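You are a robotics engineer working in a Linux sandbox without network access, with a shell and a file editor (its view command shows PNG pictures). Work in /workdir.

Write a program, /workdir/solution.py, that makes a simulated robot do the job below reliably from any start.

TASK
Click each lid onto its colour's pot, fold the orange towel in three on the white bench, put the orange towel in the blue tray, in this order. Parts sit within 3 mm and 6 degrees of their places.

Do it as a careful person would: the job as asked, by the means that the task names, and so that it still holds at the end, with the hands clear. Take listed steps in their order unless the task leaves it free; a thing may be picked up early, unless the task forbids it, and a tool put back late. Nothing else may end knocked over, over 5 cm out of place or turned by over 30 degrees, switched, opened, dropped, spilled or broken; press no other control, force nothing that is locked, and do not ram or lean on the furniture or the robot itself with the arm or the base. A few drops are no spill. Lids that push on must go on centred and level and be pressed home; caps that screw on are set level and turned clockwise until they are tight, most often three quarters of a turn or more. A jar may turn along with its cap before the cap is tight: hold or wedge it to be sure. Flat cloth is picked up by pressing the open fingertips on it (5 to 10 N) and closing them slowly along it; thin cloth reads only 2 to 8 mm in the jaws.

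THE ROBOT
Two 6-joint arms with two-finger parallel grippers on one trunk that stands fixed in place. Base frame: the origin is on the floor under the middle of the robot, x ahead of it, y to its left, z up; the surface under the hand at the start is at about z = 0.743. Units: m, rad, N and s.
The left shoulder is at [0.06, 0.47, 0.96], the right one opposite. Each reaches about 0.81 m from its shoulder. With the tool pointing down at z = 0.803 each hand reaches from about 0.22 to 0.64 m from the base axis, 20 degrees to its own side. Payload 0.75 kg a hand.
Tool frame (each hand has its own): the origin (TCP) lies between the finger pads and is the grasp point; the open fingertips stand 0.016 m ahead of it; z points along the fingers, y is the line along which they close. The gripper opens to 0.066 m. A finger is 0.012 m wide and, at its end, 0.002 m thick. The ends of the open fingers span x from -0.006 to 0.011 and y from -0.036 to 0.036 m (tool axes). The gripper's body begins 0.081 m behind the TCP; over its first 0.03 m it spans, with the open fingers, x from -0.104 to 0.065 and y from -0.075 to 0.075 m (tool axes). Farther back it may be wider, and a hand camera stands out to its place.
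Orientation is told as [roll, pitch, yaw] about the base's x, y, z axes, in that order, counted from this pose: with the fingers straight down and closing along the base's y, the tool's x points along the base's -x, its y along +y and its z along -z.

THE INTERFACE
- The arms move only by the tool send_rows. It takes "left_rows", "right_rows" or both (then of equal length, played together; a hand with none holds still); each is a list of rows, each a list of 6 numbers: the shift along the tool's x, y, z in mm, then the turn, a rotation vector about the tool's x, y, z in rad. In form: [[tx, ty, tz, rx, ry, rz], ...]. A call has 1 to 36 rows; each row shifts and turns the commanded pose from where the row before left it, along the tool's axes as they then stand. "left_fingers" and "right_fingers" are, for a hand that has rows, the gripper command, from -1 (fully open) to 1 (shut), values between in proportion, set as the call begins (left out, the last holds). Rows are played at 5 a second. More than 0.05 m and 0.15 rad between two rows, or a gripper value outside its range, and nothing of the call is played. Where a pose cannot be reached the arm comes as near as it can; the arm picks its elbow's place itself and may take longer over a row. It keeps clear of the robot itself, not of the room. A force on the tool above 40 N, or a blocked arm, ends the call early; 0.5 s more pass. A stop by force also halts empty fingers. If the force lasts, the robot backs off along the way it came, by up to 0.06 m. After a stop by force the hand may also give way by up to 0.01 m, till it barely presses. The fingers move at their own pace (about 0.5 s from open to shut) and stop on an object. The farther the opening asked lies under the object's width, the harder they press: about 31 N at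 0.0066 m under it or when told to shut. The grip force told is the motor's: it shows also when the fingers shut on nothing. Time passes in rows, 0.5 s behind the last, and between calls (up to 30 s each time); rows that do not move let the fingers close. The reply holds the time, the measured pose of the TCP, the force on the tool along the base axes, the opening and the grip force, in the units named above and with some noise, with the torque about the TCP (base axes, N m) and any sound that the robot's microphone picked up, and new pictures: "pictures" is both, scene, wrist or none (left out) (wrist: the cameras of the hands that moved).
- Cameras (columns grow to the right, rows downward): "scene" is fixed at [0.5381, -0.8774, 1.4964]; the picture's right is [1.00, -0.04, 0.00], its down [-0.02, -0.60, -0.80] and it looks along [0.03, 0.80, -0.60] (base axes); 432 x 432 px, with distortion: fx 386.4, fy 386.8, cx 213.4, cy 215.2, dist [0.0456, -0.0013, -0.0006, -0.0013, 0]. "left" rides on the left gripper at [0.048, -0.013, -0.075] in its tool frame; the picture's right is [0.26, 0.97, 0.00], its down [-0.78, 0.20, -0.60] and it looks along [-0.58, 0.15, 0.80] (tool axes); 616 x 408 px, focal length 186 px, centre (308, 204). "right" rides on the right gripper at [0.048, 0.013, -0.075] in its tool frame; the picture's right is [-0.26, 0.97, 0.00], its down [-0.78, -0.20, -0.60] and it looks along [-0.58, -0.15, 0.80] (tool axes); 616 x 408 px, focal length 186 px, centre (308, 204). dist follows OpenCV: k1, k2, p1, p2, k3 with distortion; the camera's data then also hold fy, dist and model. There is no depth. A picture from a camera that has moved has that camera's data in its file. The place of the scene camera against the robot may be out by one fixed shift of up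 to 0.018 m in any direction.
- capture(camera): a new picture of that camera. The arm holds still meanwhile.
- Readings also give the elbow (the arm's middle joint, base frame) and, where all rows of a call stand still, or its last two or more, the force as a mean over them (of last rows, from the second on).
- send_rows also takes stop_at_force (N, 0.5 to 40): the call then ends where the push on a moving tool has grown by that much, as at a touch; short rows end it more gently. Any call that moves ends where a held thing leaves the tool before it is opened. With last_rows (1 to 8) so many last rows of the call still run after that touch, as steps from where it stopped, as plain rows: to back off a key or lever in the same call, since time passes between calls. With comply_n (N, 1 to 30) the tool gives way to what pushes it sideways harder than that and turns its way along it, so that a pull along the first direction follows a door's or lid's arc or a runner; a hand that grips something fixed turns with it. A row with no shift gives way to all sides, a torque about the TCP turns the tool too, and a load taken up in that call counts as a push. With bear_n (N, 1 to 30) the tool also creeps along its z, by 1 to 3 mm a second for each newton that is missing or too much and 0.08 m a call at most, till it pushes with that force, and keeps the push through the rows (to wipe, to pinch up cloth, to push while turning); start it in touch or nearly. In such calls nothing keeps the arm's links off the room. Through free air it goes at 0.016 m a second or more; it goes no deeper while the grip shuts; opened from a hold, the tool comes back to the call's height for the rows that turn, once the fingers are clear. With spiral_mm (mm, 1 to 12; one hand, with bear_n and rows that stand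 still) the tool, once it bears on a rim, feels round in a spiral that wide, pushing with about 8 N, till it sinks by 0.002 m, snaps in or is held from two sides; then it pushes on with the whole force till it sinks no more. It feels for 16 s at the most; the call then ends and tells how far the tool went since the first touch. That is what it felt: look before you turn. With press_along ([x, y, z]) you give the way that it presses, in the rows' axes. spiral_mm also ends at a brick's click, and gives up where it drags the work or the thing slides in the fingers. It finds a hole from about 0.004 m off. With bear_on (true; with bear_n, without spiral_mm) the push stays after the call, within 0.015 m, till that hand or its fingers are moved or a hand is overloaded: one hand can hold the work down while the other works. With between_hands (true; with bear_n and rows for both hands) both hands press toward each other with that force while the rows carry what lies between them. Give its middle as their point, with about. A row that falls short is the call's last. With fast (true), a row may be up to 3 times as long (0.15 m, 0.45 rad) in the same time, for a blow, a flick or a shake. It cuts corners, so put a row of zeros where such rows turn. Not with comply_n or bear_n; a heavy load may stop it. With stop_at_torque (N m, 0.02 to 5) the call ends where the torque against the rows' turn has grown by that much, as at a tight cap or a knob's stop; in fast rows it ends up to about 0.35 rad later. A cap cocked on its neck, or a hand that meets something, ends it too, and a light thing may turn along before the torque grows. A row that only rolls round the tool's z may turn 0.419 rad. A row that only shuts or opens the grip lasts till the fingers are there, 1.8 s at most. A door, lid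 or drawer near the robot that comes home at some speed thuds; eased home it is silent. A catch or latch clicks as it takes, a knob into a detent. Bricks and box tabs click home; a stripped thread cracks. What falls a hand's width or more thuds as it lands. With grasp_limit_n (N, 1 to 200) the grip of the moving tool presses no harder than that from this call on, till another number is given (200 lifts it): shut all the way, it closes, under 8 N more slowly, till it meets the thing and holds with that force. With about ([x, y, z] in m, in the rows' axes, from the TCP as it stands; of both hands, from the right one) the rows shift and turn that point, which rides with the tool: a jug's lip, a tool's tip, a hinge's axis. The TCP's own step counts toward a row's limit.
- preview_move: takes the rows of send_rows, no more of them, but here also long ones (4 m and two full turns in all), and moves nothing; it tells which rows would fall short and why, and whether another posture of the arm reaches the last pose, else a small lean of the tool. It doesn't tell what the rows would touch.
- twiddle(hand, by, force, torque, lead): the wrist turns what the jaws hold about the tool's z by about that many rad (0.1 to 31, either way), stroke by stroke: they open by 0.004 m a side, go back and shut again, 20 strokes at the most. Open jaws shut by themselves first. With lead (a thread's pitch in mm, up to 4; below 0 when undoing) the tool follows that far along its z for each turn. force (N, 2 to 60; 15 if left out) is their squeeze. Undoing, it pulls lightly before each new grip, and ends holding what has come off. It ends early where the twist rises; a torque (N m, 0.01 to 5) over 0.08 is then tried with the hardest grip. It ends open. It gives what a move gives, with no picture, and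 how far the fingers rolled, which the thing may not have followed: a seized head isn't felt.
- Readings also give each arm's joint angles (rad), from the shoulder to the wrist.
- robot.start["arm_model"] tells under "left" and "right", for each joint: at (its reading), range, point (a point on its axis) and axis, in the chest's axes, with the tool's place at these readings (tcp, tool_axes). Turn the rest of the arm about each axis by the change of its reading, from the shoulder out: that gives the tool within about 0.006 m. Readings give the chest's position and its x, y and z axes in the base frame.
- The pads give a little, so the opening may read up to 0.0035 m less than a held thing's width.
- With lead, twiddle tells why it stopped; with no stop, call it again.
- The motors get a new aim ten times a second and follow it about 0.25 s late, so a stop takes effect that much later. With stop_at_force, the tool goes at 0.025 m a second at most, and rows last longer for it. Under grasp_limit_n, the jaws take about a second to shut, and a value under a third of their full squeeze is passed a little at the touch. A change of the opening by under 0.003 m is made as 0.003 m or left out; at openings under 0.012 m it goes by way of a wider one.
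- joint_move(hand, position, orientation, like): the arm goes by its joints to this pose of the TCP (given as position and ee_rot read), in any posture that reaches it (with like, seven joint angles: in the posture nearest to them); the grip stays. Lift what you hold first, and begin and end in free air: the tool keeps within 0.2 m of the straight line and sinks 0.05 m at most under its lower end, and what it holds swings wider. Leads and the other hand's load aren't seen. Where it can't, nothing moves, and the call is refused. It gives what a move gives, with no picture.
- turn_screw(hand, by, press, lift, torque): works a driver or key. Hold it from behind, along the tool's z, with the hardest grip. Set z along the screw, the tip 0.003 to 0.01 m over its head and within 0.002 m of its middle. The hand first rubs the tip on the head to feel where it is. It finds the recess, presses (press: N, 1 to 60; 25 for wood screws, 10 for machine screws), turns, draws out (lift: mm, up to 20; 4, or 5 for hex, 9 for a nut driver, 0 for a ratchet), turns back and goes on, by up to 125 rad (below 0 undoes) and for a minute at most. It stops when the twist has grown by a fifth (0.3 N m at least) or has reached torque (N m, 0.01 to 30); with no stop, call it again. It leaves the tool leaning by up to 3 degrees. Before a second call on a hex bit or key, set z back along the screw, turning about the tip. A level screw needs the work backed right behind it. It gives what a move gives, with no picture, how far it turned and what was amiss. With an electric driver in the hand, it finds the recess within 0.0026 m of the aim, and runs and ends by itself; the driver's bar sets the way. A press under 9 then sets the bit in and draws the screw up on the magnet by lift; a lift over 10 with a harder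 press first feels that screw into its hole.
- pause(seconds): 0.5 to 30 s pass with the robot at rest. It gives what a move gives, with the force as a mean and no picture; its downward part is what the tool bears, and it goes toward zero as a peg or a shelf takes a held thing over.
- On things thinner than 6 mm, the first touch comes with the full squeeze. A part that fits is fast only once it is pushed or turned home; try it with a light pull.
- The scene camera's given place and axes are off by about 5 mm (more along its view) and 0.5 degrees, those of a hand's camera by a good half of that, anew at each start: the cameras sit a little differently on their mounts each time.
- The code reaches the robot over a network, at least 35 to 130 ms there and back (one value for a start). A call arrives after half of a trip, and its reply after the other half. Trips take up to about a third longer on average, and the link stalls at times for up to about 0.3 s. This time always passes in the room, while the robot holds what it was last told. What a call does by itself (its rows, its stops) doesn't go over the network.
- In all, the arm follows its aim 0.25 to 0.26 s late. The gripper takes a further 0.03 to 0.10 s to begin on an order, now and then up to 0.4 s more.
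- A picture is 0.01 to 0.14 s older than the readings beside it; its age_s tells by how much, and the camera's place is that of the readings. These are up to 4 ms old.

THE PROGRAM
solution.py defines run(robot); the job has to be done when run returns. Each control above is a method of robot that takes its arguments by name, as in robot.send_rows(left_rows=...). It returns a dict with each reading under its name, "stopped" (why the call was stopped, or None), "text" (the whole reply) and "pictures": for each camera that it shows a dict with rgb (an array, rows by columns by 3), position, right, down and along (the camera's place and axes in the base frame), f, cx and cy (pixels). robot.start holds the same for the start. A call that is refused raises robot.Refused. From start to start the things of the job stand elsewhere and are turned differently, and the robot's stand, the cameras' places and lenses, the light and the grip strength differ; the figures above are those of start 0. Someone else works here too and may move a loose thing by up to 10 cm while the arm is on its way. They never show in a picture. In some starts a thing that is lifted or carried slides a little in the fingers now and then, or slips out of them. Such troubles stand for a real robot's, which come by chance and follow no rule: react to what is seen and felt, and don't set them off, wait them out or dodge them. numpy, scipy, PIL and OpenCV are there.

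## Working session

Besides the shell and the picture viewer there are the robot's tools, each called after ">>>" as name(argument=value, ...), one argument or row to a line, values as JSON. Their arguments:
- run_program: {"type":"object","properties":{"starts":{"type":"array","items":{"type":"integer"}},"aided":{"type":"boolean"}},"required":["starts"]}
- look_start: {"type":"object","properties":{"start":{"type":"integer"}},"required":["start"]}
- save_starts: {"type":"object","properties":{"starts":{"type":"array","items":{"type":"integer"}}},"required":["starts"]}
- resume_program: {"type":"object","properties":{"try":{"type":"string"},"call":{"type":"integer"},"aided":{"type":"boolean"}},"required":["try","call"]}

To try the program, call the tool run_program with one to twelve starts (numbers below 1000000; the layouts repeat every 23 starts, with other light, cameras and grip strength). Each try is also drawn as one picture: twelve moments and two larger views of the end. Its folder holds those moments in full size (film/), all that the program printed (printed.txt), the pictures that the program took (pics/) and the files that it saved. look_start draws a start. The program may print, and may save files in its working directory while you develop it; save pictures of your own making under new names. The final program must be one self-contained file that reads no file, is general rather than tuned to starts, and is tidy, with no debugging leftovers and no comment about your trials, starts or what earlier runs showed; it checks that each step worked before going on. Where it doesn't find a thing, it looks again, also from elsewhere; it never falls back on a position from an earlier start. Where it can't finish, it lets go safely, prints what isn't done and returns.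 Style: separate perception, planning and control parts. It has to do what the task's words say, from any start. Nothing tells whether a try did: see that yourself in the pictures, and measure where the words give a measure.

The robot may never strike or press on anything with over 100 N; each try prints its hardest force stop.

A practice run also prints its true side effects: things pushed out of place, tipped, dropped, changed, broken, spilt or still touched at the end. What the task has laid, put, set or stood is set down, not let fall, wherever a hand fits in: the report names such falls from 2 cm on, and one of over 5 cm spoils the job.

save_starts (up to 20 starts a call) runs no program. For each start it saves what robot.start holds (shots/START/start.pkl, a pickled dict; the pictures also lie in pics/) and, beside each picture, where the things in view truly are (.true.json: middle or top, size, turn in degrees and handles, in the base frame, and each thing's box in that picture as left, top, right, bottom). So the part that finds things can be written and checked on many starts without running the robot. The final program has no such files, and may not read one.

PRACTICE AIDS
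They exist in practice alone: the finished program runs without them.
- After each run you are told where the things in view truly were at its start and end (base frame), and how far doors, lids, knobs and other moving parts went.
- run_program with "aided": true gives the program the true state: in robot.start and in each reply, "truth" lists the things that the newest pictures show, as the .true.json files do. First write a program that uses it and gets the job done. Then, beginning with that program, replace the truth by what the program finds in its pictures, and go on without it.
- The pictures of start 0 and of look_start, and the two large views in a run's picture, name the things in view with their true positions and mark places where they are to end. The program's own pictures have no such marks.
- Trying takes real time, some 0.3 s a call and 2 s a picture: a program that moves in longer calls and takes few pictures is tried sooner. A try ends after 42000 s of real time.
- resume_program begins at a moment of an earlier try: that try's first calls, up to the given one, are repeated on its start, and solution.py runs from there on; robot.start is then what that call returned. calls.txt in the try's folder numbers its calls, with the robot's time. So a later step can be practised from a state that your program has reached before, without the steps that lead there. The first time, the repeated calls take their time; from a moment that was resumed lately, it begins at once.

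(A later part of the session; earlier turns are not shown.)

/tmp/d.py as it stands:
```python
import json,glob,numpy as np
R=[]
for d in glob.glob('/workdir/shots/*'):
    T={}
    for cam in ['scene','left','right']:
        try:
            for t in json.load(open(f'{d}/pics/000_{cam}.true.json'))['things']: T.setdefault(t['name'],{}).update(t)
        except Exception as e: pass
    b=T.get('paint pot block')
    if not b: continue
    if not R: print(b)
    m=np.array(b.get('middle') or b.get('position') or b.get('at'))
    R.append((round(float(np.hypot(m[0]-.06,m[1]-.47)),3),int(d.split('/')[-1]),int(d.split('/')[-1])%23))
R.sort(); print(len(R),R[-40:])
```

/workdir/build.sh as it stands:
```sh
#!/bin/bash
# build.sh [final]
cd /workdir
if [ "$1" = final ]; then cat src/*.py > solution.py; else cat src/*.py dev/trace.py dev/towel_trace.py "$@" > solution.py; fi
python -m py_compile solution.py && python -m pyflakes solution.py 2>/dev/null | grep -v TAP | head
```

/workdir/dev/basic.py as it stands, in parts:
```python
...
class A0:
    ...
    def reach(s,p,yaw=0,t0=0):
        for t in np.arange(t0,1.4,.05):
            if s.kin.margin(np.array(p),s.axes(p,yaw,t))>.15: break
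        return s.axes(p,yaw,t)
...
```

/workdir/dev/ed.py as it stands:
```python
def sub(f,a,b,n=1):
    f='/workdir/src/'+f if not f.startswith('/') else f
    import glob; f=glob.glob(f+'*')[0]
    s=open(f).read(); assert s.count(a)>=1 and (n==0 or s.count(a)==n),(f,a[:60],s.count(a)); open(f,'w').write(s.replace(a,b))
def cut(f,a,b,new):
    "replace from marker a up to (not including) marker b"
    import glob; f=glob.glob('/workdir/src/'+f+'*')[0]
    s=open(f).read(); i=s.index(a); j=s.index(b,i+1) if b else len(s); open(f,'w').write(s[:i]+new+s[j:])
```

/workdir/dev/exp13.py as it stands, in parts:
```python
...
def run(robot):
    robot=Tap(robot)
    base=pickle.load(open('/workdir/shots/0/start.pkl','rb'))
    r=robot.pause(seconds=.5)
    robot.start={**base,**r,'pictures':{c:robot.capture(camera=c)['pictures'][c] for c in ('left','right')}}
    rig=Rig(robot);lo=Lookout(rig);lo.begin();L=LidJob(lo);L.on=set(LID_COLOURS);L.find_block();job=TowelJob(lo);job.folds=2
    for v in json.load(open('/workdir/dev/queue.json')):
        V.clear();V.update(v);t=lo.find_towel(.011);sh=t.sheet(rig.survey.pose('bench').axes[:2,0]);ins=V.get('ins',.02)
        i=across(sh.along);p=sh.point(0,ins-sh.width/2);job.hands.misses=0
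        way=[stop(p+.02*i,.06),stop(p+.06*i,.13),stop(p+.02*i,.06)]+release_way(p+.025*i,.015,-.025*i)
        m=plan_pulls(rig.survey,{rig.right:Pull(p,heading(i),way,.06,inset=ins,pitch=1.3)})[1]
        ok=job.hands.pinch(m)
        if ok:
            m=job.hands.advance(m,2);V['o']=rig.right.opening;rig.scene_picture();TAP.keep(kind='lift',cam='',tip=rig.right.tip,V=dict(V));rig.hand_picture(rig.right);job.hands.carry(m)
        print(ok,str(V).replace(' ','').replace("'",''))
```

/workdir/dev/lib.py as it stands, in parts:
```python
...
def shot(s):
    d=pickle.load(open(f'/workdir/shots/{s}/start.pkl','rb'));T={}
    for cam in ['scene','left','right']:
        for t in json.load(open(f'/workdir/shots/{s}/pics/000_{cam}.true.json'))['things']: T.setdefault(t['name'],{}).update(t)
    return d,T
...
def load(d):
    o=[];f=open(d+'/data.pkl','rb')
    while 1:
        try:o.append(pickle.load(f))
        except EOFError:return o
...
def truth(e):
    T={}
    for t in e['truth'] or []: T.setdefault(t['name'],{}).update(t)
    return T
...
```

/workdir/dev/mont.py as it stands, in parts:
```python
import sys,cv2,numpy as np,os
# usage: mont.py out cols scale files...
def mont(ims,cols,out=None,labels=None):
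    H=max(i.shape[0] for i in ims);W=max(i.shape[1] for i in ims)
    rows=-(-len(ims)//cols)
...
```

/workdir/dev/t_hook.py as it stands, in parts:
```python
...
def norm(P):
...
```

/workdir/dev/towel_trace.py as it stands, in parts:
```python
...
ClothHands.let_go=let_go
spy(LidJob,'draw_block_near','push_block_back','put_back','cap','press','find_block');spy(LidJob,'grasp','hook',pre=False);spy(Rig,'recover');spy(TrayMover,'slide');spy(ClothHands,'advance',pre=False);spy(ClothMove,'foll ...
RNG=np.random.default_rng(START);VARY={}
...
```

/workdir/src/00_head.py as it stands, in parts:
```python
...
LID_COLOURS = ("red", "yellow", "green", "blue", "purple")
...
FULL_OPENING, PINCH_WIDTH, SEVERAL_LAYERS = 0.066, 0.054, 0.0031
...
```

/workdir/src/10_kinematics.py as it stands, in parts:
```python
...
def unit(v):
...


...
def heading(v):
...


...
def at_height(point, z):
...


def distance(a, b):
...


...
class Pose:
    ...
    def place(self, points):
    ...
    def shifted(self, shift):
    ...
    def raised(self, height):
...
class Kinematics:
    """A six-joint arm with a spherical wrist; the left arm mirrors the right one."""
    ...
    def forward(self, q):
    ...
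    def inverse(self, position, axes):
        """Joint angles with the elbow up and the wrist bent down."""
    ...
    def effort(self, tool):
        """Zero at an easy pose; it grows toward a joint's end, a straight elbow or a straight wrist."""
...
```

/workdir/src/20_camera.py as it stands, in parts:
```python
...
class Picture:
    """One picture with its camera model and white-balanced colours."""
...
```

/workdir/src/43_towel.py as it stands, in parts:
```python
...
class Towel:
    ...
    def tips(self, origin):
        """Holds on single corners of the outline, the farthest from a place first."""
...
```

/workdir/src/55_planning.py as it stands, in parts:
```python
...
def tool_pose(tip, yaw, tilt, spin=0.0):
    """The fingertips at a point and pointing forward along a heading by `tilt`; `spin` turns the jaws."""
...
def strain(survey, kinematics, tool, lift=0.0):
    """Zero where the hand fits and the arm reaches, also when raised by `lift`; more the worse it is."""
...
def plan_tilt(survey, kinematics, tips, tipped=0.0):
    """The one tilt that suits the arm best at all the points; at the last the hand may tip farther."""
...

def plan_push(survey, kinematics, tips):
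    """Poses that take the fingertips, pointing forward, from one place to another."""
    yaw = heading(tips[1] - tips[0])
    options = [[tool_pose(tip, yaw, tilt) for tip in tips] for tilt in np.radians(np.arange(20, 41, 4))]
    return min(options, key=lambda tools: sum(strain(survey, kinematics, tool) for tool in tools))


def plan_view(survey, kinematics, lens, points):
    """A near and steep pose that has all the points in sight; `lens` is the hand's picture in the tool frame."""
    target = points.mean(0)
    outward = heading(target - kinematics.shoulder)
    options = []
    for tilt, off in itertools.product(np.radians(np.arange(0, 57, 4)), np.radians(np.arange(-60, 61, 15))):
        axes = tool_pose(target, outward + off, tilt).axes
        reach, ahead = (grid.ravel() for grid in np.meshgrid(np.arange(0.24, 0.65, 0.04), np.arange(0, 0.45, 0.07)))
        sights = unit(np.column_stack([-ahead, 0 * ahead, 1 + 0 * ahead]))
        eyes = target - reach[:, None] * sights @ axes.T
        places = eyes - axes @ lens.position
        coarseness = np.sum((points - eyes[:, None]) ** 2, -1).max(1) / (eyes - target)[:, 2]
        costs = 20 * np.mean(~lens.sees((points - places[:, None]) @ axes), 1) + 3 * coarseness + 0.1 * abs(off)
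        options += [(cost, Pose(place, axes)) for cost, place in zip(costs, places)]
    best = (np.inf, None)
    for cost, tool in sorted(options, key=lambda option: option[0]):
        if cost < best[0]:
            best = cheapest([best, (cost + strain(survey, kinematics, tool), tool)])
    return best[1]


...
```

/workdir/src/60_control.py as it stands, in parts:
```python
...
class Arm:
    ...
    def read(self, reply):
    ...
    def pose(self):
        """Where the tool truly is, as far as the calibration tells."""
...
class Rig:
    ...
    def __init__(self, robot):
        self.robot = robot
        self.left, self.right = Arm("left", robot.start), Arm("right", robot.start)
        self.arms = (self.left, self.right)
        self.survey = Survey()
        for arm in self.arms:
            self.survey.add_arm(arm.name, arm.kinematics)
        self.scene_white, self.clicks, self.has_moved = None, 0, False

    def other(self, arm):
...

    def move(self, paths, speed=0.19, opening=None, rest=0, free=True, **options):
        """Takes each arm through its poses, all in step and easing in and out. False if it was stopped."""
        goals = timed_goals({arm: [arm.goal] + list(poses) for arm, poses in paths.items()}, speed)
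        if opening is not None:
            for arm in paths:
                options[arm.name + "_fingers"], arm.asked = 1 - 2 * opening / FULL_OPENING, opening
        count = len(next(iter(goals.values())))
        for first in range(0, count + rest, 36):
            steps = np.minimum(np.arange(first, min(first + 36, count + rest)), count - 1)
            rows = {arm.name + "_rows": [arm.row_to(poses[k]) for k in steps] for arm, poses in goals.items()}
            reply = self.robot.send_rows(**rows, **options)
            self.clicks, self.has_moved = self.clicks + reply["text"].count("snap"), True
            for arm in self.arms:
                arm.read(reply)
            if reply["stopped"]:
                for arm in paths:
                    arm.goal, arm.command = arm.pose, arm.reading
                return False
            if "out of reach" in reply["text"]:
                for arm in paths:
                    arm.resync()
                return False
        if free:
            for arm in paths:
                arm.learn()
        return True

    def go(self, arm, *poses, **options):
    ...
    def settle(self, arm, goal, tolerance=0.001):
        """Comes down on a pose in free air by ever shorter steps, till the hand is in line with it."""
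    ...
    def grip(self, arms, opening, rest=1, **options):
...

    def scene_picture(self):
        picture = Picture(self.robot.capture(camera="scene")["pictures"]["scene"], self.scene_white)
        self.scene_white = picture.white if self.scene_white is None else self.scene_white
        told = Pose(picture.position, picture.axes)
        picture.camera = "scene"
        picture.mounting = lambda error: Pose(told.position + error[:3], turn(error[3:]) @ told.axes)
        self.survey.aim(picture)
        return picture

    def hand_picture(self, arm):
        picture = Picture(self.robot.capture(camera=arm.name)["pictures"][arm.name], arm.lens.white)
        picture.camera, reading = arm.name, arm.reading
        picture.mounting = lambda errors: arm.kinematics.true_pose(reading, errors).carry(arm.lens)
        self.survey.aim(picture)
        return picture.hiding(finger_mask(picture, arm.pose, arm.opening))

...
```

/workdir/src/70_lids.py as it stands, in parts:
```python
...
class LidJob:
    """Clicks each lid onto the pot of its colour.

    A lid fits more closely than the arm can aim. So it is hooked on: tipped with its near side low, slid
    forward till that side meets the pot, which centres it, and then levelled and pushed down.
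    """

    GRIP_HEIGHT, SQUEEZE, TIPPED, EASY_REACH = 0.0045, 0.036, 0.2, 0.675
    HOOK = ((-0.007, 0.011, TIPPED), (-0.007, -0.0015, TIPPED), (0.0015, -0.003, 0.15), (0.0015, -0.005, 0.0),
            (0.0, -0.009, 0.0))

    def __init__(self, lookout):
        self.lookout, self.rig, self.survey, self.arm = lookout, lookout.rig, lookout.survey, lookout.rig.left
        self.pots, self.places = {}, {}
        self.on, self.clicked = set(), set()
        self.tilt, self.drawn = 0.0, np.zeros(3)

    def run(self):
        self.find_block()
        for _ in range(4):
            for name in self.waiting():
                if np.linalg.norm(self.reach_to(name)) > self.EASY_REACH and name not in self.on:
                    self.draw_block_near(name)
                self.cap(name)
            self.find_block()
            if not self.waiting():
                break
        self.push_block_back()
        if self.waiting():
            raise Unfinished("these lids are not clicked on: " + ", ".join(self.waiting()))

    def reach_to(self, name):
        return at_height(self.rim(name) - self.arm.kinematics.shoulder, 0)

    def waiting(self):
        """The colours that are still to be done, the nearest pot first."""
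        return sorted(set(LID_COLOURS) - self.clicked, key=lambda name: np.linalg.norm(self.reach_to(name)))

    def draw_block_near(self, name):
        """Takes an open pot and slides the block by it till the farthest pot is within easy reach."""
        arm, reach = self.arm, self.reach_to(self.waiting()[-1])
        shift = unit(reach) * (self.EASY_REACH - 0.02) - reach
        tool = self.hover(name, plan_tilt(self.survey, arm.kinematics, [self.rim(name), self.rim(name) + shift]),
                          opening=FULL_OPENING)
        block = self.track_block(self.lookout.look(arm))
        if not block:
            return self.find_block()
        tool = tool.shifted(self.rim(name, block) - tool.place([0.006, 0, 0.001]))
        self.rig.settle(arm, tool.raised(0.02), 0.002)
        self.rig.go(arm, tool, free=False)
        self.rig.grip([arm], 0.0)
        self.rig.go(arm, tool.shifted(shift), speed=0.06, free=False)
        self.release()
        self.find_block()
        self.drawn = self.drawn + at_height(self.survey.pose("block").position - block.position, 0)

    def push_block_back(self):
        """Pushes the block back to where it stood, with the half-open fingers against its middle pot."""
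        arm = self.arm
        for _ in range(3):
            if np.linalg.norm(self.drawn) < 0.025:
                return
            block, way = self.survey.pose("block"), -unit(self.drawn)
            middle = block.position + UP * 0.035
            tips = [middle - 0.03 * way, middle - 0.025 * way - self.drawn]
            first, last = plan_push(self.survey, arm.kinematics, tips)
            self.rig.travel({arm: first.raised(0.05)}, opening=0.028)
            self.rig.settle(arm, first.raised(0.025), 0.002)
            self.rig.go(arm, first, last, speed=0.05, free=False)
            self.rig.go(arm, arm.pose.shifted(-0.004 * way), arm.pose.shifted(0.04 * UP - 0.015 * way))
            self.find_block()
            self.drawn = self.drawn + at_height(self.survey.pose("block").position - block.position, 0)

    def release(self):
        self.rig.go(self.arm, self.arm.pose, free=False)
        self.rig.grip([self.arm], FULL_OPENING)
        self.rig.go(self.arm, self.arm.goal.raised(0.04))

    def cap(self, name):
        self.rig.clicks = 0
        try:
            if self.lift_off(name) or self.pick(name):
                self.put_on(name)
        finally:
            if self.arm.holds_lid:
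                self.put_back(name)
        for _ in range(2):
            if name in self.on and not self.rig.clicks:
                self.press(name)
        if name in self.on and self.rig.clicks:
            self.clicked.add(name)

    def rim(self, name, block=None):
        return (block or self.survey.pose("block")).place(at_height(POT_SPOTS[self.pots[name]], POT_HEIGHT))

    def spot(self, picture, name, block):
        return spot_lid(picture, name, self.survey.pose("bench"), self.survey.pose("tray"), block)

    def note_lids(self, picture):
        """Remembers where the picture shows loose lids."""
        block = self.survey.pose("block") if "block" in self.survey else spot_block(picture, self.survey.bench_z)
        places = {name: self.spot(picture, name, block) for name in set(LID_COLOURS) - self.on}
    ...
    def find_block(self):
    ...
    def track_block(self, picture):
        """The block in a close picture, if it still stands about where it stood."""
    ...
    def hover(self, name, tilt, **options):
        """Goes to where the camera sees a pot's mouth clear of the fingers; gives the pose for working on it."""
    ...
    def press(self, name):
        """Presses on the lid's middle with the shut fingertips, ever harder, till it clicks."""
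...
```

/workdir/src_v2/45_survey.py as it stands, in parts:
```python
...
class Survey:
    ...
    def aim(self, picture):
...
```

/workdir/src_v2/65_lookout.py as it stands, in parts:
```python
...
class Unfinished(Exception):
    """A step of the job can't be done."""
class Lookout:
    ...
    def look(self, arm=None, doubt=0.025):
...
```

```bash
cd /workdir; sed -i "s/b.get('middle') or/b.get('centre') or/" /tmp/d.py; python /tmp/d.py | tail -1; for f in runs/020_start53 runs/032_start122 runs/035_start306; do echo $f; grep -B6 -A6 "pop" $f/log.txt | cut -c1-160; done
```

```text
143 [(0.598, 130, 15), (0.61, 18, 18), (0.61, 179, 18), (0.61, 202, 18), (0.612, 8, 8), (0.612, 100, 8), (0.612, 123, 8), (0.612, 146, 8), (0.612, 169, 8), (0.612, 192, 8), (0.612, 215, 8), (0.618, 131, 16), (0.618, 177, 16), (0.619, 16, 16), (0.619, 108, 16), (0.619, 154, 16), (0.619, 200, 16), (0.623, 178, 17), (0.652, 19, 19), (0.652, 111, 19), (0.652, 134, 19), (0.652, 157, 19), (0.652, 180, 19), (0.652, 203, 19), (0.686, 4, 4), (0.686, 119, 4), (0.686, 142, 4), (0.686, 165, 4), (0.686, 188, 4), (0.686, 211, 4), (0.701, 7, 7), (0.701, 122, 7), (0.701, 145, 7), (0.701, 168, 7), (0.701, 191, 7), (0.701, 214, 7), (1.005, 121, 6), (1.005, 144, 6), (1.005, 167, 6), (1.005, 190, 6)]
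runs/020_start53
#64 82s TEXT heard: snap
#65 83s > draw_block_near blue
#108 143s TEXT heard: snap
#138 185s TEXT heard: snap
#168 227s TEXT heard: snap
#173 232s > push_block_back
#179 243s TEXT heard: pop
#187 256s SEE start {} folds 0 164x211 r51 whole True 0.24 top 65 [[-54,78,5],[39,69,28],[71,7,0],[-86,-104,1]]
#188 258s CHECKPOINT folds0
#188 258s PLAN hem 1 False [[0.522, -0.146], [0.662, -0.034]] 0.18
#192 273s TOUCH 2 [(9, 13, 0.0)]
#194 276s PINCH True [('r', 0.0039, 24)]
#195 279s LETGO [('r', 0.0039, 26, [-4.0, -9.0, 1.0])]
runs/032_start122
#158 202s < grasp True
#169 218s < hook True
#169 218s > press purple
#177 228s TEXT heard: snap
#178 229s > find_block
#181 232s > push_block_back
#186 243s TEXT heard: pop
#187 244s STOPPED stopped in row 3 (left hand): the held thing left the tool; the commanded pose is now the measured one
#187 244s > find_block
#192 251s < sight_tray Fit[ 0.4444 -0.3496  0.752 ] [ 0.6 -0.7 -7.2] [79]
#196 257s SEE start {} folds 0 152x208 r47 whole True 0.24 top 67 [[-54,84,7],[39,80,30],[73,19,2],[-79,-99,2]]
#196 257s PLAN hem 1 False [[0.525, -0.15], [0.665, -0.042]] 0.176
#202 281s PINCH True [('r', 0.0025, 24)]
runs/035_start306
#163 210s < grasp True
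#174 227s < hook True
#174 227s > press purple
#182 236s TEXT heard: snap
#183 237s > find_block
#186 240s > push_block_back
#191 250s TEXT heard: pop
#192 252s STOPPED stopped in row 3 (left hand): the held thing left the tool; the commanded pose is now the measured one
#192 252s > find_block
#197 259s < sight_tray Fit[ 0.4439 -0.3434  0.7404] [ 0.  -0.1 -6.8] [91]
#201 265s SEE start {} folds 0 160x211 r49 whole True None top {} []
#201 265s PLAN hem 1 False [[0.525, -0.149], [0.664, -0.037]] 0.18
#207 289s PINCH True [('r', 0.0028, 24)]
```

```bash
cd /workdir/dev; cat > /tmp/e.py <<'EOF'
import sys; sys.path.insert(0,'/workdir/dev')
from ed import sub, cut
cut('70_','    A lid fits more closely','    def release(self):','''    A lid fits more closely than the arm can aim. So it is hooked on: tipped with its near side low, slid
    forward till that side meets the pot, which centres it, and then levelled and pushed down.

    A block that stands too far away is slid near by its middle pot, and back again. Fingers on a closed pot
    would lever its lid off, so that pot comes last.
    """

    GRIP_HEIGHT, SQUEEZE, TIPPED, EASY_REACH, FULL_REACH = 0.0045, 0.036, 0.2, 0.675, 0.73
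    HOOK = ((-0.007, 0.011, TIPPED), (-0.007, -0.0015, TIPPED), (0.0015, -0.003, 0.15), (0.0015, -0.005, 0.0),
            (0.0, -0.009, 0.0))

    def __init__(self, lookout):
        self.lookout, self.rig, self.survey, self.arm = lookout, lookout.rig, lookout.survey, lookout.rig.left
        self.pots, self.places = {}, {}
        self.on, self.clicked = set(), set()
        self.tilt, self.drawn = 0.0, np.zeros(3)

    def run(self):
        self.find_block()
        self.cap_all(set(LID_COLOURS) - {self.middle}, self.EASY_REACH)
        self.slide_block_back()
        self.cap_all({self.middle}, self.EASY_REACH + 0.02)
        missing = self.waiting(set(LID_COLOURS))
        if missing:
            raise Unfinished("these lids are not clicked on: " + ", ".join(missing))

    @property
    def middle(self):
        """The colour of the middle pot."""
        return min(self.pots, key=self.pots.get)

    def way_to(self, name):
        return at_height(self.rim(name) - self.arm.kinematics.shoulder, 0)

    def reach_to(self, name):
        return float(np.linalg.norm(self.way_to(name)))

    def waiting(self, names):
        """Those of the colours that are still to be done, the nearest pot first."""
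        return sorted(names - self.clicked, key=self.reach_to)

    def cap_all(self, names, reach):
        """Does the pots of these colours; the block is drawn near for any that is beyond the given reach."""
        for _ in range(4):
            for name in self.waiting(names):
                if self.reach_to(name) > reach and name not in self.on:
                    farthest = self.way_to(self.waiting(names)[-1])
                    self.slide_block(unit(farthest) * (self.EASY_REACH - 0.02) - farthest)
                self.cap(name)
                self.mend()
            self.find_block()
            if not self.waiting(names):
                return

    def slide_block_back(self):
        """Slides the block to where it stood, but keeps the middle pot within easy reach."""
        for _ in range(2):
            home = self.way_to(self.middle) - self.drawn
            shift = home * min(1.0, self.EASY_REACH / np.linalg.norm(home)) - self.way_to(self.middle)
            if self.drawn.any() and np.linalg.norm(shift) > 0.02:
                self.slide_block(shift)

    def slide_block(self, shift):
        """Slides the block by its middle pot or, where that is out of reach, by the nearest open one."""
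        arm, name = self.arm, self.middle
        if self.reach_to(name) > self.FULL_REACH:
            name = min(set(LID_COLOURS) - self.on, key=self.reach_to)
        tool = self.hover(name, plan_tilt(self.survey, arm.kinematics, [self.rim(name), self.rim(name) + shift]),
                          opening=FULL_OPENING)
        block = self.track_block(self.lookout.look(arm))
        if not block:
            return self.find_block()
        tool = tool.shifted(self.rim(name, block) - tool.place([0.006, 0, 0.001]))
        self.rig.settle(arm, tool.raised(0.02), 0.002)
        self.rig.go(arm, tool, free=False)
        self.rig.grip([arm], 0.0)
        self.rig.go(arm, tool.shifted(shift), speed=0.06, free=False)
        self.release()
        self.find_block()
        self.drawn = self.drawn + at_height(self.survey.pose("block").position - block.position, 0)

    def mend(self):
        """If a lid was heard to pop loose, presses the lids in turn, the nearest to the hand first, till one clicks."""
        for name in sorted(self.clicked, key=lambda name: distance(self.rim(name), self.arm.tip)):
            if self.rig.pops > 0 and self.reach_to(name) < self.FULL_REACH:
                self.rig.clicks = 0
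                self.press(name)
                self.rig.pops -= self.rig.clicks
        self.rig.pops = 0

''')
sub('60_','''        self.scene_white, self.clicks, self.has_moved = None, 0, False
''','''        self.scene_white, self.has_moved = None, False
        self.clicks, self.pops = 0, 0
''')
sub('60_','''    def move(self, paths,''','''    def hear(self, reply):
        """Counts the sounds of lids that go home or come loose; gives the reply back."""
        self.clicks += reply["text"].count("snap")
        self.pops += reply["text"].count("pop")
        return reply

    def move(self, paths,''')
sub('60_','''            reply = self.robot.send_rows(**rows, **options)
            self.clicks, self.has_moved = self.clicks + reply["text"].count("snap"), True
''','''            reply, self.has_moved = self.hear(self.robot.send_rows(**rows, **options)), True
''')
sub('60_','''    def scene_picture(self):
        picture = Picture(self.robot.capture(camera="scene")["pictures"]["scene"], self.scene_white)
''','''    def capture(self, camera, usual_white):
        return Picture(self.hear(self.robot.capture(camera=camera))["pictures"][camera], usual_white)

    def scene_picture(self):
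        picture = self.capture("scene", self.scene_white)
''')
sub('60_','''        picture = Picture(self.robot.capture(camera=arm.name)["pictures"][arm.name], arm.lens.white)
''','''        picture = self.capture(arm.name, arm.lens.white)
''')
sub('/workdir/dev/towel_trace.py',"'draw_block_near','push_block_back'","'slide_block','slide_block_back'")
EOF
python /tmp/e.py; tail -22 towel_trace.py; cat ../runs/0{27,28,32,34,35,47}*/log.txt | grep "TEXT" | sed 's/^#[0-9]* [0-9]*s //' | cut -c1-60 | sed 's/[0-9.-]\+/N/g' | sort | uniq -c | sort -rn | head -20
```

```text
    setattr(TowelJob,_n,_g)
_pl=TowelJob.plan_lay
def plan_lay(s,holds):
    r=_pl(s,holds)
    if holds:
        h=holds[0];k='cone' if len(h.points)==1 else 'diag' if h.span>.3 else 'LAY' if r[2] else 'hem';TAP.say('PLAN',k,len(holds),bool(r[1]),h.points.round(3).tolist(),round(h.span,3))
        if r[1]: OP['op']=k
    return r
TowelJob.plan_lay=plan_lay
_run=run
def run(robot):
    _run(Tap(robot));TAP.say('END')
_ho=hem_offset
def hem_offset(P,p,i):
    r=_ho(P,p,i);OP['par'].setdefault('off',[]).append(round(r*1000,1));TAP.keep(kind='hem',cam='',point=p,inward=i,off=r);return r
_td=ClothHands.touch_down
def td(s,tools):
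    r=_td(s,tools);OP['par']['td']=[(t.local(a.tip)-FINGERTIP).__mul__(1000).round().astype(int).tolist() for a,t in tools.items()]
    if 'off' in OP['par'] and 'x' in VARY:
        for a in tools: s.rig.hand_picture(a);TAP.keep(kind='down',cam='',tip=a.tip)
    return r
ClothHands.touch_down=td
    305 TEXT heard: snap
     15 TEXT right hand out of reach, approached as far as the arm c
      2 TEXT left hand out of reach, approached as far as the arm ca
      2 TEXT heard: pop
```

```bash
cd /workdir/dev; cat > /tmp/e.py <<'EOF'
import sys; sys.path.insert(0,'/workdir/dev')
from ed import sub, cut
sub('70_','''        self.find_block()
        self.cap_all(set(LID_COLOURS) - {self.middle}, self.EASY_REACH)
        self.slide_block_back()
        self.cap_all({self.middle}, self.EASY_REACH + 0.02)
        missing = self.waiting(set(LID_COLOURS))
        if missing:
            raise Unfinished("these lids are not clicked on: " + ", ".join(missing))
''','''        names = set(LID_COLOURS)
        self.find_block()
        self.cap_all(names - {self.middle}, self.EASY_REACH)
        self.slide_block_back()
        self.cap_all(names, self.EASY_REACH + 0.02)
        if self.waiting(names):
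            raise Unfinished("these lids are not clicked on: " + ", ".join(self.waiting(names)))
''')
sub('70_','''        """Slides the block by its middle pot or, where that is out of reach, by the nearest open one."""
        arm, name = self.arm, self.middle
        if self.reach_to(name) > self.FULL_REACH:
''','''        """Slides the block by its middle pot or, where that is closed or out of reach, by the nearest open one."""
        arm, name = self.arm, self.middle
        if name in self.on or self.reach_to(name) > self.FULL_REACH:
''')
EOF
python /tmp/e.py; echo 'TowelJob.run=lambda s:None' > exp14.py; cd ..; ./build.sh dev/exp14.py; awk 'length>120{print FILENAME":"FNR": "$0}' src/*.py
```

```text
(no output)
```

>>> run_program(
  starts=[326,306,119,122,123,108,111,145],
  aided=true,
)

```text
start 326: the program ran to its end; ended at 271 s after 200 calls; force stops 1, the hardest at 40 N; side effects: none; picture: runs/052_start326/film.png
truly, at the start (base frame, m): paint pot block middle [0.74, 0.383, 0.775], turned 101.0 degrees; purple pot lid middle [0.364, 0.132, 0.756], turned 177.0 degrees; green pot lid middle [0.468, 0.438, 0.756], turned -175.0 degrees; yellow pot lid middle [0.578, 0.199, 0.756], turned -101.0 degrees; red pot lid middle [0.462, 0.213, 0.756], turned -174.0 degrees; blue pot lid middle [0.475, 0.345, 0.756], turned -57.0 degrees; orange towel middle [0.525, -0.005, 0.768], its own corners [[0.447, 0.044, 0.749], [0.526, 0.08, 0.777], [0.601, 0.005, 0.749], [0.458, -0.093, 0.76]], 25% lying open; white bench top [0.595, 0.03, 0.748], turned -94.0 degrees; blue tray top [0.451, -0.331, 0.752], turned -94.0 degrees; blue tray middle [0.451, -0.331, 0.766], turned -94.0 degrees
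truly, at the end (base frame, m): paint pot block middle [0.717, 0.397, 0.775], turned 103.0 degrees; purple pot lid middle [0.675, 0.331, 0.797], turned 178.0 degrees; green pot lid middle [0.651, 0.439, 0.797], turned -157.0 degrees; yellow pot lid middle [0.783, 0.356, 0.797], turned -83.0 degrees; red pot lid middle [0.758, 0.463, 0.797], turned -141.0 degrees; blue pot lid middle [0.717, 0.397, 0.797], turned -3.0 degrees; orange towel middle [0.525, -0.005, 0.768], its own corners [[0.447, 0.044, 0.749], [0.526, 0.08, 0.777], [0.601, 0.005, 0.749], [0.458, -0.093, 0.76]], 25% lying open; white bench top [0.595, 0.03, 0.748], turned -94.0 degrees; blue tray top [0.451, -0.331, 0.752], turned -94.0 degrees; blue tray middle [0.451, -0.331, 0.766], turned -94.0 degrees

start 306: the program ran to its end; ended at 259 s after 200 calls; force stops 0; side effects: none; picture: runs/052_start306/film.png
truly, at the start (base frame, m): paint pot block middle [0.717, 0.225, 0.767], turned -129.0 degrees; purple pot lid middle [0.37, 0.071, 0.748], turned 36.0 degrees; green pot lid middle [0.422, 0.55, 0.748], turned 118.0 degrees; yellow pot lid middle [0.544, 0.142, 0.748], turned -178.0 degrees; red pot lid middle [0.529, 0.332, 0.748], turned -169.0 degrees; blue pot lid middle [0.433, 0.431, 0.748], turned -3.0 degrees; orange towel middle [0.559, -0.036, 0.76], its own corners [[0.465, 0.012, 0.745], [0.552, 0.046, 0.768], [0.608, 0.004, 0.74], [0.517, -0.165, 0.741]], 24% lying open; white bench top [0.605, 0.012, 0.74], turned -97.0 degrees; blue tray top [0.441, -0.34, 0.744], turned -97.0 degrees; blue tray middle [0.441, -0.34, 0.757], turned -97.0 degrees
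truly, at the end (base frame, m): paint pot block middle [0.676, 0.243, 0.767], turned -130.0 degrees; purple pot lid middle [0.753, 0.249, 0.789], turned 63.0 degrees; green pot lid middle [0.682, 0.166, 0.789], turned 31.0 degrees; yellow pot lid middle [0.669, 0.321, 0.789], turned -165.0 degrees; red pot lid middle [0.598, 0.237, 0.789], turned -179.0 degrees; blue pot lid middle [0.676, 0.243, 0.789], turned 27.0 degrees; orange towel middle [0.559, -0.036, 0.76], its own corners [[0.465, 0.012, 0.745], [0.552, 0.046, 0.768], [0.608, 0.004, 0.74], [0.517, -0.165, 0.741]], 24% lying open; white bench top [0.605, 0.012, 0.74], turned -97.0 degrees; blue tray top [0.441, -0.34, 0.744], turned -97.0 degrees; blue tray middle [0.441, -0.34, 0.757], turned -97.0 degrees

start 119: the program ran to its end; ended at 260 s after 202 calls; force stops 0; side effects: none; picture: runs/052_start119/film.png
truly, at the start (base frame, m): paint pot block middle [0.74, 0.383, 0.763], turned 101.0 degrees; purple pot lid middle [0.364, 0.132, 0.744], turned 177.0 degrees; green pot lid middle [0.468, 0.438, 0.744], turned -175.0 degrees; yellow pot lid middle [0.578, 0.199, 0.744], turned -101.0 degrees; red pot lid middle [0.462, 0.213, 0.744], turned -174.0 degrees; blue pot lid middle [0.475, 0.345, 0.744], turned -57.0 degrees; orange towel middle [0.525, -0.005, 0.756], its own corners [[0.447, 0.044, 0.737], [0.526, 0.08, 0.765], [0.601, 0.005, 0.737], [0.458, -0.093, 0.748]], 25% lying open; white bench top [0.595, 0.03, 0.736], turned -94.0 degrees; blue tray top [0.451, -0.331, 0.74], turned -94.0 degrees
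truly, at the end (base frame, m): paint pot block middle [0.725, 0.388, 0.763], turned 101.0 degrees; purple pot lid middle [0.681, 0.324, 0.786], turned -103.0 degrees; green pot lid middle [0.66, 0.432, 0.786], turned -172.0 degrees; yellow pot lid middle [0.789, 0.345, 0.786], turned -85.0 degrees; red pot lid middle [0.768, 0.453, 0.786], turned -141.0 degrees; blue pot lid middle [0.725, 0.388, 0.786], turned -4.0 degrees; orange towel middle [0.525, -0.005, 0.756], its own corners [[0.447, 0.044, 0.737], [0.526, 0.08, 0.765], [0.601, 0.005, 0.737], [0.458, -0.093, 0.748]], 25% lying open; white bench top [0.595, 0.03, 0.736], turned -94.0 degrees; blue tray top [0.451, -0.331, 0.74], turned -94.0 degrees; blue tray middle [0.451, -0.331, 0.754], turned -94.0 degrees

start 122: the program ran to its end; ended at 261 s after 201 calls; force stops 0; side effects: none; picture: runs/052_start122/film.png
truly, at the start (base frame, m): paint pot block middle [0.717, 0.225, 0.765], turned -129.0 degrees; purple pot lid middle [0.37, 0.072, 0.746], turned 36.0 degrees; green pot lid middle [0.421, 0.551, 0.746], turned 118.0 degrees; yellow pot lid middle [0.544, 0.143, 0.746], turned -178.0 degrees; red pot lid middle [0.528, 0.332, 0.746], turned -169.0 degrees; blue pot lid middle [0.433, 0.431, 0.746], turned -3.0 degrees; orange towel middle [0.559, -0.036, 0.759], its own corners [[0.465, 0.013, 0.744], [0.552, 0.047, 0.767], [0.608, 0.005, 0.739], [0.517, -0.164, 0.739]], 24% lying open; white bench top [0.605, 0.013, 0.738], turned -97.0 degrees; blue tray top [0.441, -0.34, 0.742], turned -97.0 degrees; blue tray middle [0.441, -0.34, 0.756], turned -97.0 degrees
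truly, at the end (base frame, m): paint pot block middle [0.677, 0.244, 0.765], turned -132.0 degrees; purple pot lid middle [0.755, 0.248, 0.787], turned 100.0 degrees; green pot lid middle [0.681, 0.166, 0.787], turned 33.0 degrees; yellow pot lid middle [0.673, 0.322, 0.787], turned -168.0 degrees; red pot lid middle [0.599, 0.24, 0.787], turned 180.0 degrees; blue pot lid middle [0.677, 0.244, 0.787], turned 29.0 degrees; orange towel middle [0.559, -0.036, 0.759], its own corners [[0.465, 0.013, 0.744], [0.552, 0.047, 0.767], [0.608, 0.005, 0.739], [0.517, -0.164, 0.739]], 24% lying open; white bench top [0.605, 0.013, 0.738], turned -97.0 degrees; blue tray top [0.441, -0.34, 0.742], turned -97.0 degrees; blue tray middle [0.441, -0.34, 0.756], turned -97.0 degrees

start 123: the program ran to its end; ended at 257 s after 198 calls; force stops 0; side effects: none; picture: runs/052_start123/film.png
truly, at the start (base frame, m): paint pot block middle [0.637, 0.267, 0.775], turned -135.0 degrees; purple pot lid middle [0.498, 0.462, 0.756], turned -156.0 degrees; green pot lid middle [0.395, 0.451, 0.756], turned 72.0 degrees; yellow pot lid middle [0.407, 0.343, 0.756], turned -32.0 degrees; red pot lid middle [0.416, 0.175, 0.756], turned 88.0 degrees; blue pot lid middle [0.3, 0.323, 0.756], turned -46.0 degrees; orange towel middle [0.523, 0.07, 0.769], its own corners [[0.44, 0.087, 0.749], [0.505, 0.152, 0.775], [0.621, 0.097, 0.749], [0.505, -0.061, 0.751]], 25% lying open; white bench top [0.578, 0.048, 0.748], turned -92.0 degrees; blue tray top [0.447, -0.318, 0.752], turned -92.0 degrees; blue tray middle [0.447, -0.318, 0.766], turned -92.0 degrees
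truly, at the end (base frame, m): paint pot block middle [0.634, 0.268, 0.775], turned -136.0 degrees; purple pot lid middle [0.712, 0.267, 0.798], turned -127.0 degrees; green pot lid middle [0.633, 0.191, 0.798], turned 95.0 degrees; yellow pot lid middle [0.636, 0.346, 0.798], turned -25.0 degrees; red pot lid middle [0.556, 0.27, 0.798], turned 103.0 degrees; blue pot lid middle [0.634, 0.268, 0.798], turned -32.0 degrees; orange towel middle [0.523, 0.07, 0.769], its own corners [[0.44, 0.087, 0.749], [0.505, 0.152, 0.775], [0.621, 0.097, 0.749], [0.505, -0.061, 0.751]], 25% lying open; white bench top [0.578, 0.048, 0.748], turned -92.0 degrees; blue tray top [0.447, -0.318, 0.752], turned -92.0 degrees; blue tray middle [0.447, -0.318, 0.766], turned -92.0 degrees

start 108: the program ran to its end; ended at 239 s after 189 calls; force stops 0; side effects: none; picture: runs/052_start108/film.png
truly, at the start (base frame, m): paint pot block middle [0.665, 0.34, 0.763], turned 72.0 degrees; purple pot lid middle [0.447, 0.333, 0.744], turned -172.0 degrees; green pot lid middle [0.376, 0.488, 0.744], turned -89.0 degrees; yellow pot lid middle [0.305, 0.178, 0.744], turned -7.0 degrees; red pot lid middle [0.439, 0.205, 0.744], turned 40.0 degrees; blue pot lid middle [0.461, 0.461, 0.744], turned 88.0 degrees; orange towel middle [0.433, 0.044, 0.755], its own corners [[0.346, 0.049, 0.737], [0.46, 0.143, 0.737], [0.52, 0.077, 0.737], [0.426, -0.099, 0.739]], 29% lying open; white bench top [0.584, 0.079, 0.736], turned -92.0 degrees; blue tray top [0.453, -0.287, 0.74], turned -92.0 degrees; blue tray middle [0.453, -0.287, 0.754], turned -92.0 degrees
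truly, at the end (base frame, m): paint pot block middle [0.668, 0.341, 0.763], turned 70.0 degrees; purple pot lid middle [0.597, 0.309, 0.785], turned -172.0 degrees; green pot lid middle [0.635, 0.412, 0.785], turned -101.0 degrees; yellow pot lid middle [0.7, 0.271, 0.785], turned 67.0 degrees; red pot lid middle [0.738, 0.374, 0.785], turned 97.0 degrees; blue pot lid middle [0.668, 0.341, 0.785], turned 76.0 degrees; orange towel middle [0.433, 0.044, 0.755], its own corners [[0.346, 0.049, 0.737], [0.46, 0.143, 0.737], [0.52, 0.077, 0.737], [0.426, -0.099, 0.739]], 29% lying open; white bench top [0.584, 0.079, 0.736], turned -92.0 degrees; blue tray top [0.453, -0.287, 0.74], turned -92.0 degrees; blue tray middle [0.453, -0.287, 0.754], turned -92.0 degrees

start 111: the program ran to its end; ended at 239 s after 191 calls; force stops 0; side effects: none; picture: runs/052_start111/film.png
truly, at the start (base frame, m): paint pot block middle [0.711, 0.432, 0.765], turned 78.0 degrees; purple pot lid middle [0.554, 0.589, 0.746], turned 20.0 degrees; green pot lid middle [0.557, 0.281, 0.746], turned -137.0 degrees; yellow pot lid middle [0.386, 0.393, 0.746], turned -159.0 degrees; red pot lid middle [0.376, 0.521, 0.746], turned 114.0 degrees; blue pot lid middle [0.466, 0.223, 0.746], turned -5.0 degrees; orange towel middle [0.536, 0.088, 0.757], its own corners [[0.435, 0.112, 0.742], [0.56, 0.201, 0.739], [0.63, 0.113, 0.739], [0.525, -0.069, 0.739]], 32% lying open; white bench top [0.603, 0.093, 0.738], turned -95.0 degrees; blue tray top [0.451, -0.265, 0.742], turned -95.0 degrees; blue tray middle [0.451, -0.265, 0.756], turned -95.0 degrees
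truly, at the end (base frame, m): paint pot block middle [0.708, 0.433, 0.765], turned 80.0 degrees; purple pot lid middle [0.644, 0.388, 0.787], turned 1.0 degrees; green pot lid middle [0.664, 0.497, 0.787], turned -119.0 degrees; yellow pot lid middle [0.752, 0.368, 0.787], turned -92.0 degrees; red pot lid middle [0.772, 0.477, 0.787], turned 59.0 degrees; blue pot lid middle [0.708, 0.433, 0.787], turned 23.0 degrees; orange towel middle [0.536, 0.088, 0.757], its own corners [[0.435, 0.112, 0.742], [0.56, 0.201, 0.739], [0.63, 0.113, 0.739], [0.525, -0.069, 0.739]], 32% lying open; white bench top [0.603, 0.093, 0.738], turned -95.0 degrees; blue tray top [0.451, -0.265, 0.742], turned -95.0 degrees; blue tray middle [0.451, -0.265, 0.756], turned -95.0 degrees

start 145: the program ran to its end; ended at 265 s after 210 calls; force stops 0; side effects: none; picture: runs/052_start145/film.png
truly, at the start (base frame, m): paint pot block middle [0.717, 0.225, 0.765], turned -129.0 degrees; purple pot lid middle [0.37, 0.071, 0.746], turned 36.0 degrees; green pot lid middle [0.422, 0.55, 0.746], turned 118.0 degrees; yellow pot lid middle [0.544, 0.142, 0.746], turned -178.0 degrees; red pot lid middle [0.529, 0.332, 0.746], turned -169.0 degrees; blue pot lid middle [0.433, 0.431, 0.746], turned -3.0 degrees; orange towel middle [0.559, -0.036, 0.759], its own corners [[0.465, 0.012, 0.744], [0.552, 0.046, 0.766], [0.608, 0.004, 0.739], [0.517, -0.165, 0.739]], 24% lying open; white bench top [0.605, 0.012, 0.738], turned -97.0 degrees; blue tray top [0.441, -0.34, 0.742], turned -97.0 degrees; blue tray middle [0.441, -0.34, 0.755], turned -97.0 degrees
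truly, at the end (base frame, m): paint pot block middle [0.682, 0.244, 0.765], turned -131.0 degrees; purple pot lid middle [0.759, 0.249, 0.787], turned 69.0 degrees; green pot lid middle [0.686, 0.166, 0.787], turned 26.0 degrees; yellow pot lid middle [0.677, 0.322, 0.787], turned -165.0 degrees; red pot lid middle [0.604, 0.239, 0.787], turned -175.0 degrees; blue pot lid middle [0.682, 0.244, 0.787], turned 27.0 degrees; orange towel middle [0.559, -0.036, 0.759], its own corners [[0.465, 0.012, 0.744], [0.552, 0.046, 0.766], [0.608, 0.004, 0.739], [0.517, -0.165, 0.739]], 24% lying open; white bench top [0.605, 0.012, 0.738], turned -97.0 degrees; blue tray top [0.441, -0.34, 0.742], turned -97.0 degrees; blue tray middle [0.441, -0.34, 0.755], turned -97.0 degrees
```

```bash
cd /workdir; for s in 306 122 145 326 119; do echo == $s; grep "slide_block \|STOP\|reach\|pop" runs/052_start$s/log.txt | cut -c1-170; done; grep -B5 -A6 STOP runs/052_start326/log.txt | cut -c1-150; cd dev; cat > /tmp/b.py <<'EOF'
exec(open('/workdir/dev/lib.py').read())
for s in (306,122,326):
    last=None
    for e in load(f'/workdir/runs/052_start{s}'):
        if e['kind']=='pic':
            T=truth(e).get('paint pot block')
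            if T and (last is None or distance(last,T['centre'])>.0015):
                last=T['centre'];print(s,e['n'],last,T['yaw'],round(distance(last[:2],[.06,.47]),3))
EOF
python /tmp/b.py
```

```text
== 306
#70 89s > slide_block [-0.114, 0.037, 0.0]
#152 195s > slide_block [0.077, -0.025, 0.0]
#160 208s TEXT left hand out of reach, approached as far as the arm can: row 7 (row 7: joint 2 at its end (1 is at the shoulder); short by 0.005 m and 0.0 rad)
== 122
#74 93s > slide_block [-0.118, 0.038, 0.0]
#153 196s > slide_block [0.084, -0.024, 0.0]
#161 209s TEXT left hand out of reach, approached as far as the arm can: row 8 (row 8: joint 2 at its end (1 is at the shoulder); short by 0.003 m and 0.0 rad)
== 145
#74 91s > slide_block [-0.115, 0.037, 0.0]
#158 198s > slide_block [0.079, -0.021, 0.0]
#166 211s TEXT left hand out of reach, approached as far as the arm can: row 8 (row 8: joint 2 at its end (1 is at the shoulder); short by 0.011 m and 0.0 rad)
== 326
#72 97s > slide_block [-0.104, 0.018, 0.0]
#147 196s STOPPED stopped in row 2 (left hand): the force on the tool passed its limit at 40 N (the readings are from after the stop); the commanded pose is now the measu
#151 201s > slide_block [0.08, -0.014, 0.0]
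== 119
#71 93s > slide_block [-0.11, 0.019, 0.0]
#152 194s > slide_block [0.078, -0.015, 0.0]
#115 156s TEXT heard: snap
#116 158s > cap yellow
#127 169s < grasp True
#138 185s < hook True
#138 185s > press yellow
#147 196s STOPPED stopped in row 2 (left hand): the force on the tool passed its limit at 40 N (the readings are from after the stop); the commanded p
#147 196s TEXT heard: snap
#148 198s > find_block
#151 201s > slide_block_back
#151 201s > slide_block [0.08, -0.014, 0.0]
#162 218s > find_block
#165 222s > cap blue
306 1 [0.717, 0.225, 0.767] -129.0 0.701
306 82 [0.608, 0.262, 0.767] -130.0 0.586
306 110 [0.612, 0.26, 0.767] -129.0 0.591
306 142 [0.614, 0.259, 0.767] -129.0 0.593
306 164 [0.676, 0.243, 0.767] -130.0 0.656
122 1 [0.717, 0.225, 0.765] -129.0 0.701
122 35 [0.721, 0.222, 0.765] -128.0 0.706
122 86 [0.606, 0.26, 0.765] -131.0 0.585
122 165 [0.677, 0.244, 0.765] -132.0 0.657
326 1 [0.74, 0.383, 0.775] 101.0 0.686
326 34 [0.743, 0.383, 0.775] 101.0 0.689
326 84 [0.645, 0.399, 0.775] 102.0 0.589
326 140 [0.648, 0.398, 0.775] 102.0 0.592
326 163 [0.717, 0.397, 0.775] 103.0 0.661
```

```bash
cd /workdir/dev; cat > /tmp/b.py <<'EOF'
exec(open('/workdir/dev/lib.py').read())
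d,T=shot(7)
K=Kinematics(1,d['arm_model']['left'],d['chest position']);print(K.limits)
for z in (.735,.752):
  for r in (.55,.59,.675,.69,.70,.715,.73):
    print(z,r,[ (t,round(K.effort(tool_pose([.06+r,.47,z+.045],0,np.radians(t))),2)) for t in (12,20,28,32,36,40,44,48,52)])
print(K.inverse(*tool_pose([.06+.675,.47,.785],0,np.radians(32))))
for e in load('/workdir/runs/052_start306'):
    if e['kind']=='pic' and 150<e['n']<158: print(e['n'],e['joints'],np.degrees(np.arccos(-e['pose'][1][2,2])), np.degrees(heading(e['pose'][1][:,2])))
EOF
python /tmp/b.py | sed 's/np.float64//g'
```

```text
[[-3.054  3.054]
 [-1.815  1.222]
 [ 0.035  3.107]
 [-3.054  3.054]
 [-1.833  2.199]
 [-3.054  3.054]]
0.735 0.55 [(12, 0), (20, 0), (28, (0.08)), (32, (0.2)), (36, (2.61)), (40, (5.12)), (44, (4.09)), (48, (3.97)), (52, (3.85))]
0.735 0.59 [(12, 0), (20, 0), (28, 0), (32, (0.09)), (36, (0.5)), (40, (3.03)), (44, (5.34)), (48, (4.07)), (52, (3.95))]
0.735 0.675 [(12, (13.58)), (20, (5.56)), (28, 0), (32, 0), (36, 0), (40, (0.08)), (44, (0.31)), (48, (2.93)), (52, (5.41))]
0.735 0.69 [(12, (16.87)), (20, (10.4)), (28, (0.81)), (32, (0.01)), (36, 0), (40, (0.02)), (44, (0.15)), (48, (1.83)), (52, (4.43))]
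0.735 0.7 [(12, (19.07)), (20, (12.6)), (28, (3.29)), (32, (0.47)), (36, 0), (40, 0), (44, (0.11)), (48, (1.05)), (52, (3.68))]
0.735 0.715 [(12, (22.37)), (20, (15.9)), (28, (9.73)), (32, (4.26)), (36, (1.16)), (40, (0.02)), (44, (0.04)), (48, (0.18)), (52, (2.46))]
0.735 0.73 [(12, (25.66)), (20, (19.2)), (28, (13.03)), (32, (10.1)), (36, (7.32)), (40, (2.05)), (44, (0.51)), (48, (0.11)), (52, (1.08))]
0.752 0.55 [(12, 0), (20, 0), (28, (0.04)), (32, (0.16)), (36, (1.76)), (40, (4.26)), (44, (4.13)), (48, (4.01)), (52, (3.89))]
0.752 0.59 [(12, 0), (20, 0), (28, 0), (32, (0.06)), (36, (0.18)), (40, (2.26)), (44, (4.78)), (48, (4.11)), (52, (3.99))]
0.752 0.675 [(12, (13.82)), (20, (7.31)), (28, 0), (32, 0), (36, 0), (40, (0.05)), (44, (0.17)), (48, (2.3)), (52, (4.86))]
0.752 0.69 [(12, (17.11)), (20, (10.6)), (28, (0.37)), (32, (0.01)), (36, 0), (40, 0), (44, (0.12)), (48, (1.22)), (52, (3.83))]
0.752 0.7 [(12, (19.3)), (20, (12.8)), (28, (2.95)), (32, (0.27)), (36, 0), (40, 0), (44, (0.08)), (48, (0.45)), (52, (3.09))]
0.752 0.715 [(12, (22.59)), (20, (16.09)), (28, (9.85)), (32, (4.19)), (36, (0.61)), (40, (0.01)), (44, (0.01)), (48, (0.15)), (52, (1.9))]
0.752 0.73 [(12, (25.88)), (20, (19.38)), (28, (13.15)), (32, (10.19)), (36, (7.35)), (40, (1.46)), (44, (0.1)), (48, (0.08)), (52, (0.55))]
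[-0.     0.987  0.943 -0.     0.653 -0.   ]
152 [ 0.344  0.667  0.865  0.006  1.463 -0.018] 8.403386881909128 -21.987856762734065
154 [ 0.225  0.616  1.45   0.72   0.629 -1.155] 39.33920892702033 -50.65462816271381
```

```bash
cd /workdir/dev; cat > /tmp/e.py <<'EOF'
import sys; sys.path.insert(0,'/workdir/dev')
from ed import sub, cut
cut('55_','def plan_push','def plan_view','''def plan_stroke(survey, kinematics, tips, yaws, tilts):
    """Poses that take the fingertips from place to place with the easiest of these headings and tilts."""
    options = [[tool_pose(tip, yaw, tilt) for tip in tips] for yaw in yaws for tilt in tilts]
    return min(options, key=lambda tools: sum(strain(survey, kinematics, tool) for tool in tools))


def plan_push(survey, kinematics, tips):
    """A stroke with the fingertips pointing forward."""
    return plan_stroke(survey, kinematics, tips, [heading(tips[1] - tips[0])], np.radians(np.arange(20, 41, 4)))


def plan_slide(survey, kinematics, tips):
    """A stroke with a thing in the fingers."""
    yaws = heading(tips[0] - kinematics.shoulder) + np.radians([0, -15, 15, -30, 30])
    return plan_stroke(survey, kinematics, tips, yaws, np.radians(np.arange(0, 49, 4)))


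''')
sub('70_','''        tool = self.hover(name, plan_tilt(self.survey, arm.kinematics, [self.rim(name), self.rim(name) + shift]),
                          opening=FULL_OPENING)
        block = self.track_block(self.lookout.look(arm))
        if not block:
            return self.find_block()
        tool = tool.shifted(self.rim(name, block) - tool.place([0.006, 0, 0.001]))
        self.rig.settle(arm, tool.raised(0.02), 0.002)
''','''        self.hover(name, plan_tilt(self.survey, arm.kinematics, [self.rim(name)], self.TIPPED), opening=FULL_OPENING)
        block = self.track_block(self.lookout.look(arm))
        if not block:
            return self.find_block()
        rim = self.rim(name, block)
        tool = plan_slide(self.survey, arm.kinematics, [rim, rim + shift])[0]
        tool = tool.shifted(rim - tool.place([0.006, 0, 0.001]))
        self.rig.settle(arm, tool.raised(0.02), 0.002)
''')
sub('70_','''        self.cap_all(names, self.EASY_REACH + 0.02)''','''        self.cap_all(names, self.LONG_REACH + 0.02)''')
sub('70_','''    GRIP_HEIGHT, SQUEEZE, TIPPED, EASY_REACH, FULL_REACH = 0.0045, 0.036, 0.2, 0.675, 0.73
''','''    GRIP_HEIGHT, SQUEEZE, TIPPED = 0.0045, 0.036, 0.2
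    EASY_REACH, LONG_REACH, FULL_REACH = 0.675, 0.685, 0.73
''')
sub('70_','''min(1.0, self.EASY_REACH / np.linalg.norm(home))''','''min(1.0, self.LONG_REACH / np.linalg.norm(home))''')
sub('70_','''but keeps the middle pot within easy reach''','''but keeps the middle pot within reach''')
EOF
python /tmp/e.py; cd ..; ./build.sh dev/exp14.py; awk 'length>120{print FILENAME":"FNR": "$0}' src/*.py
```

```text
(no output)
```

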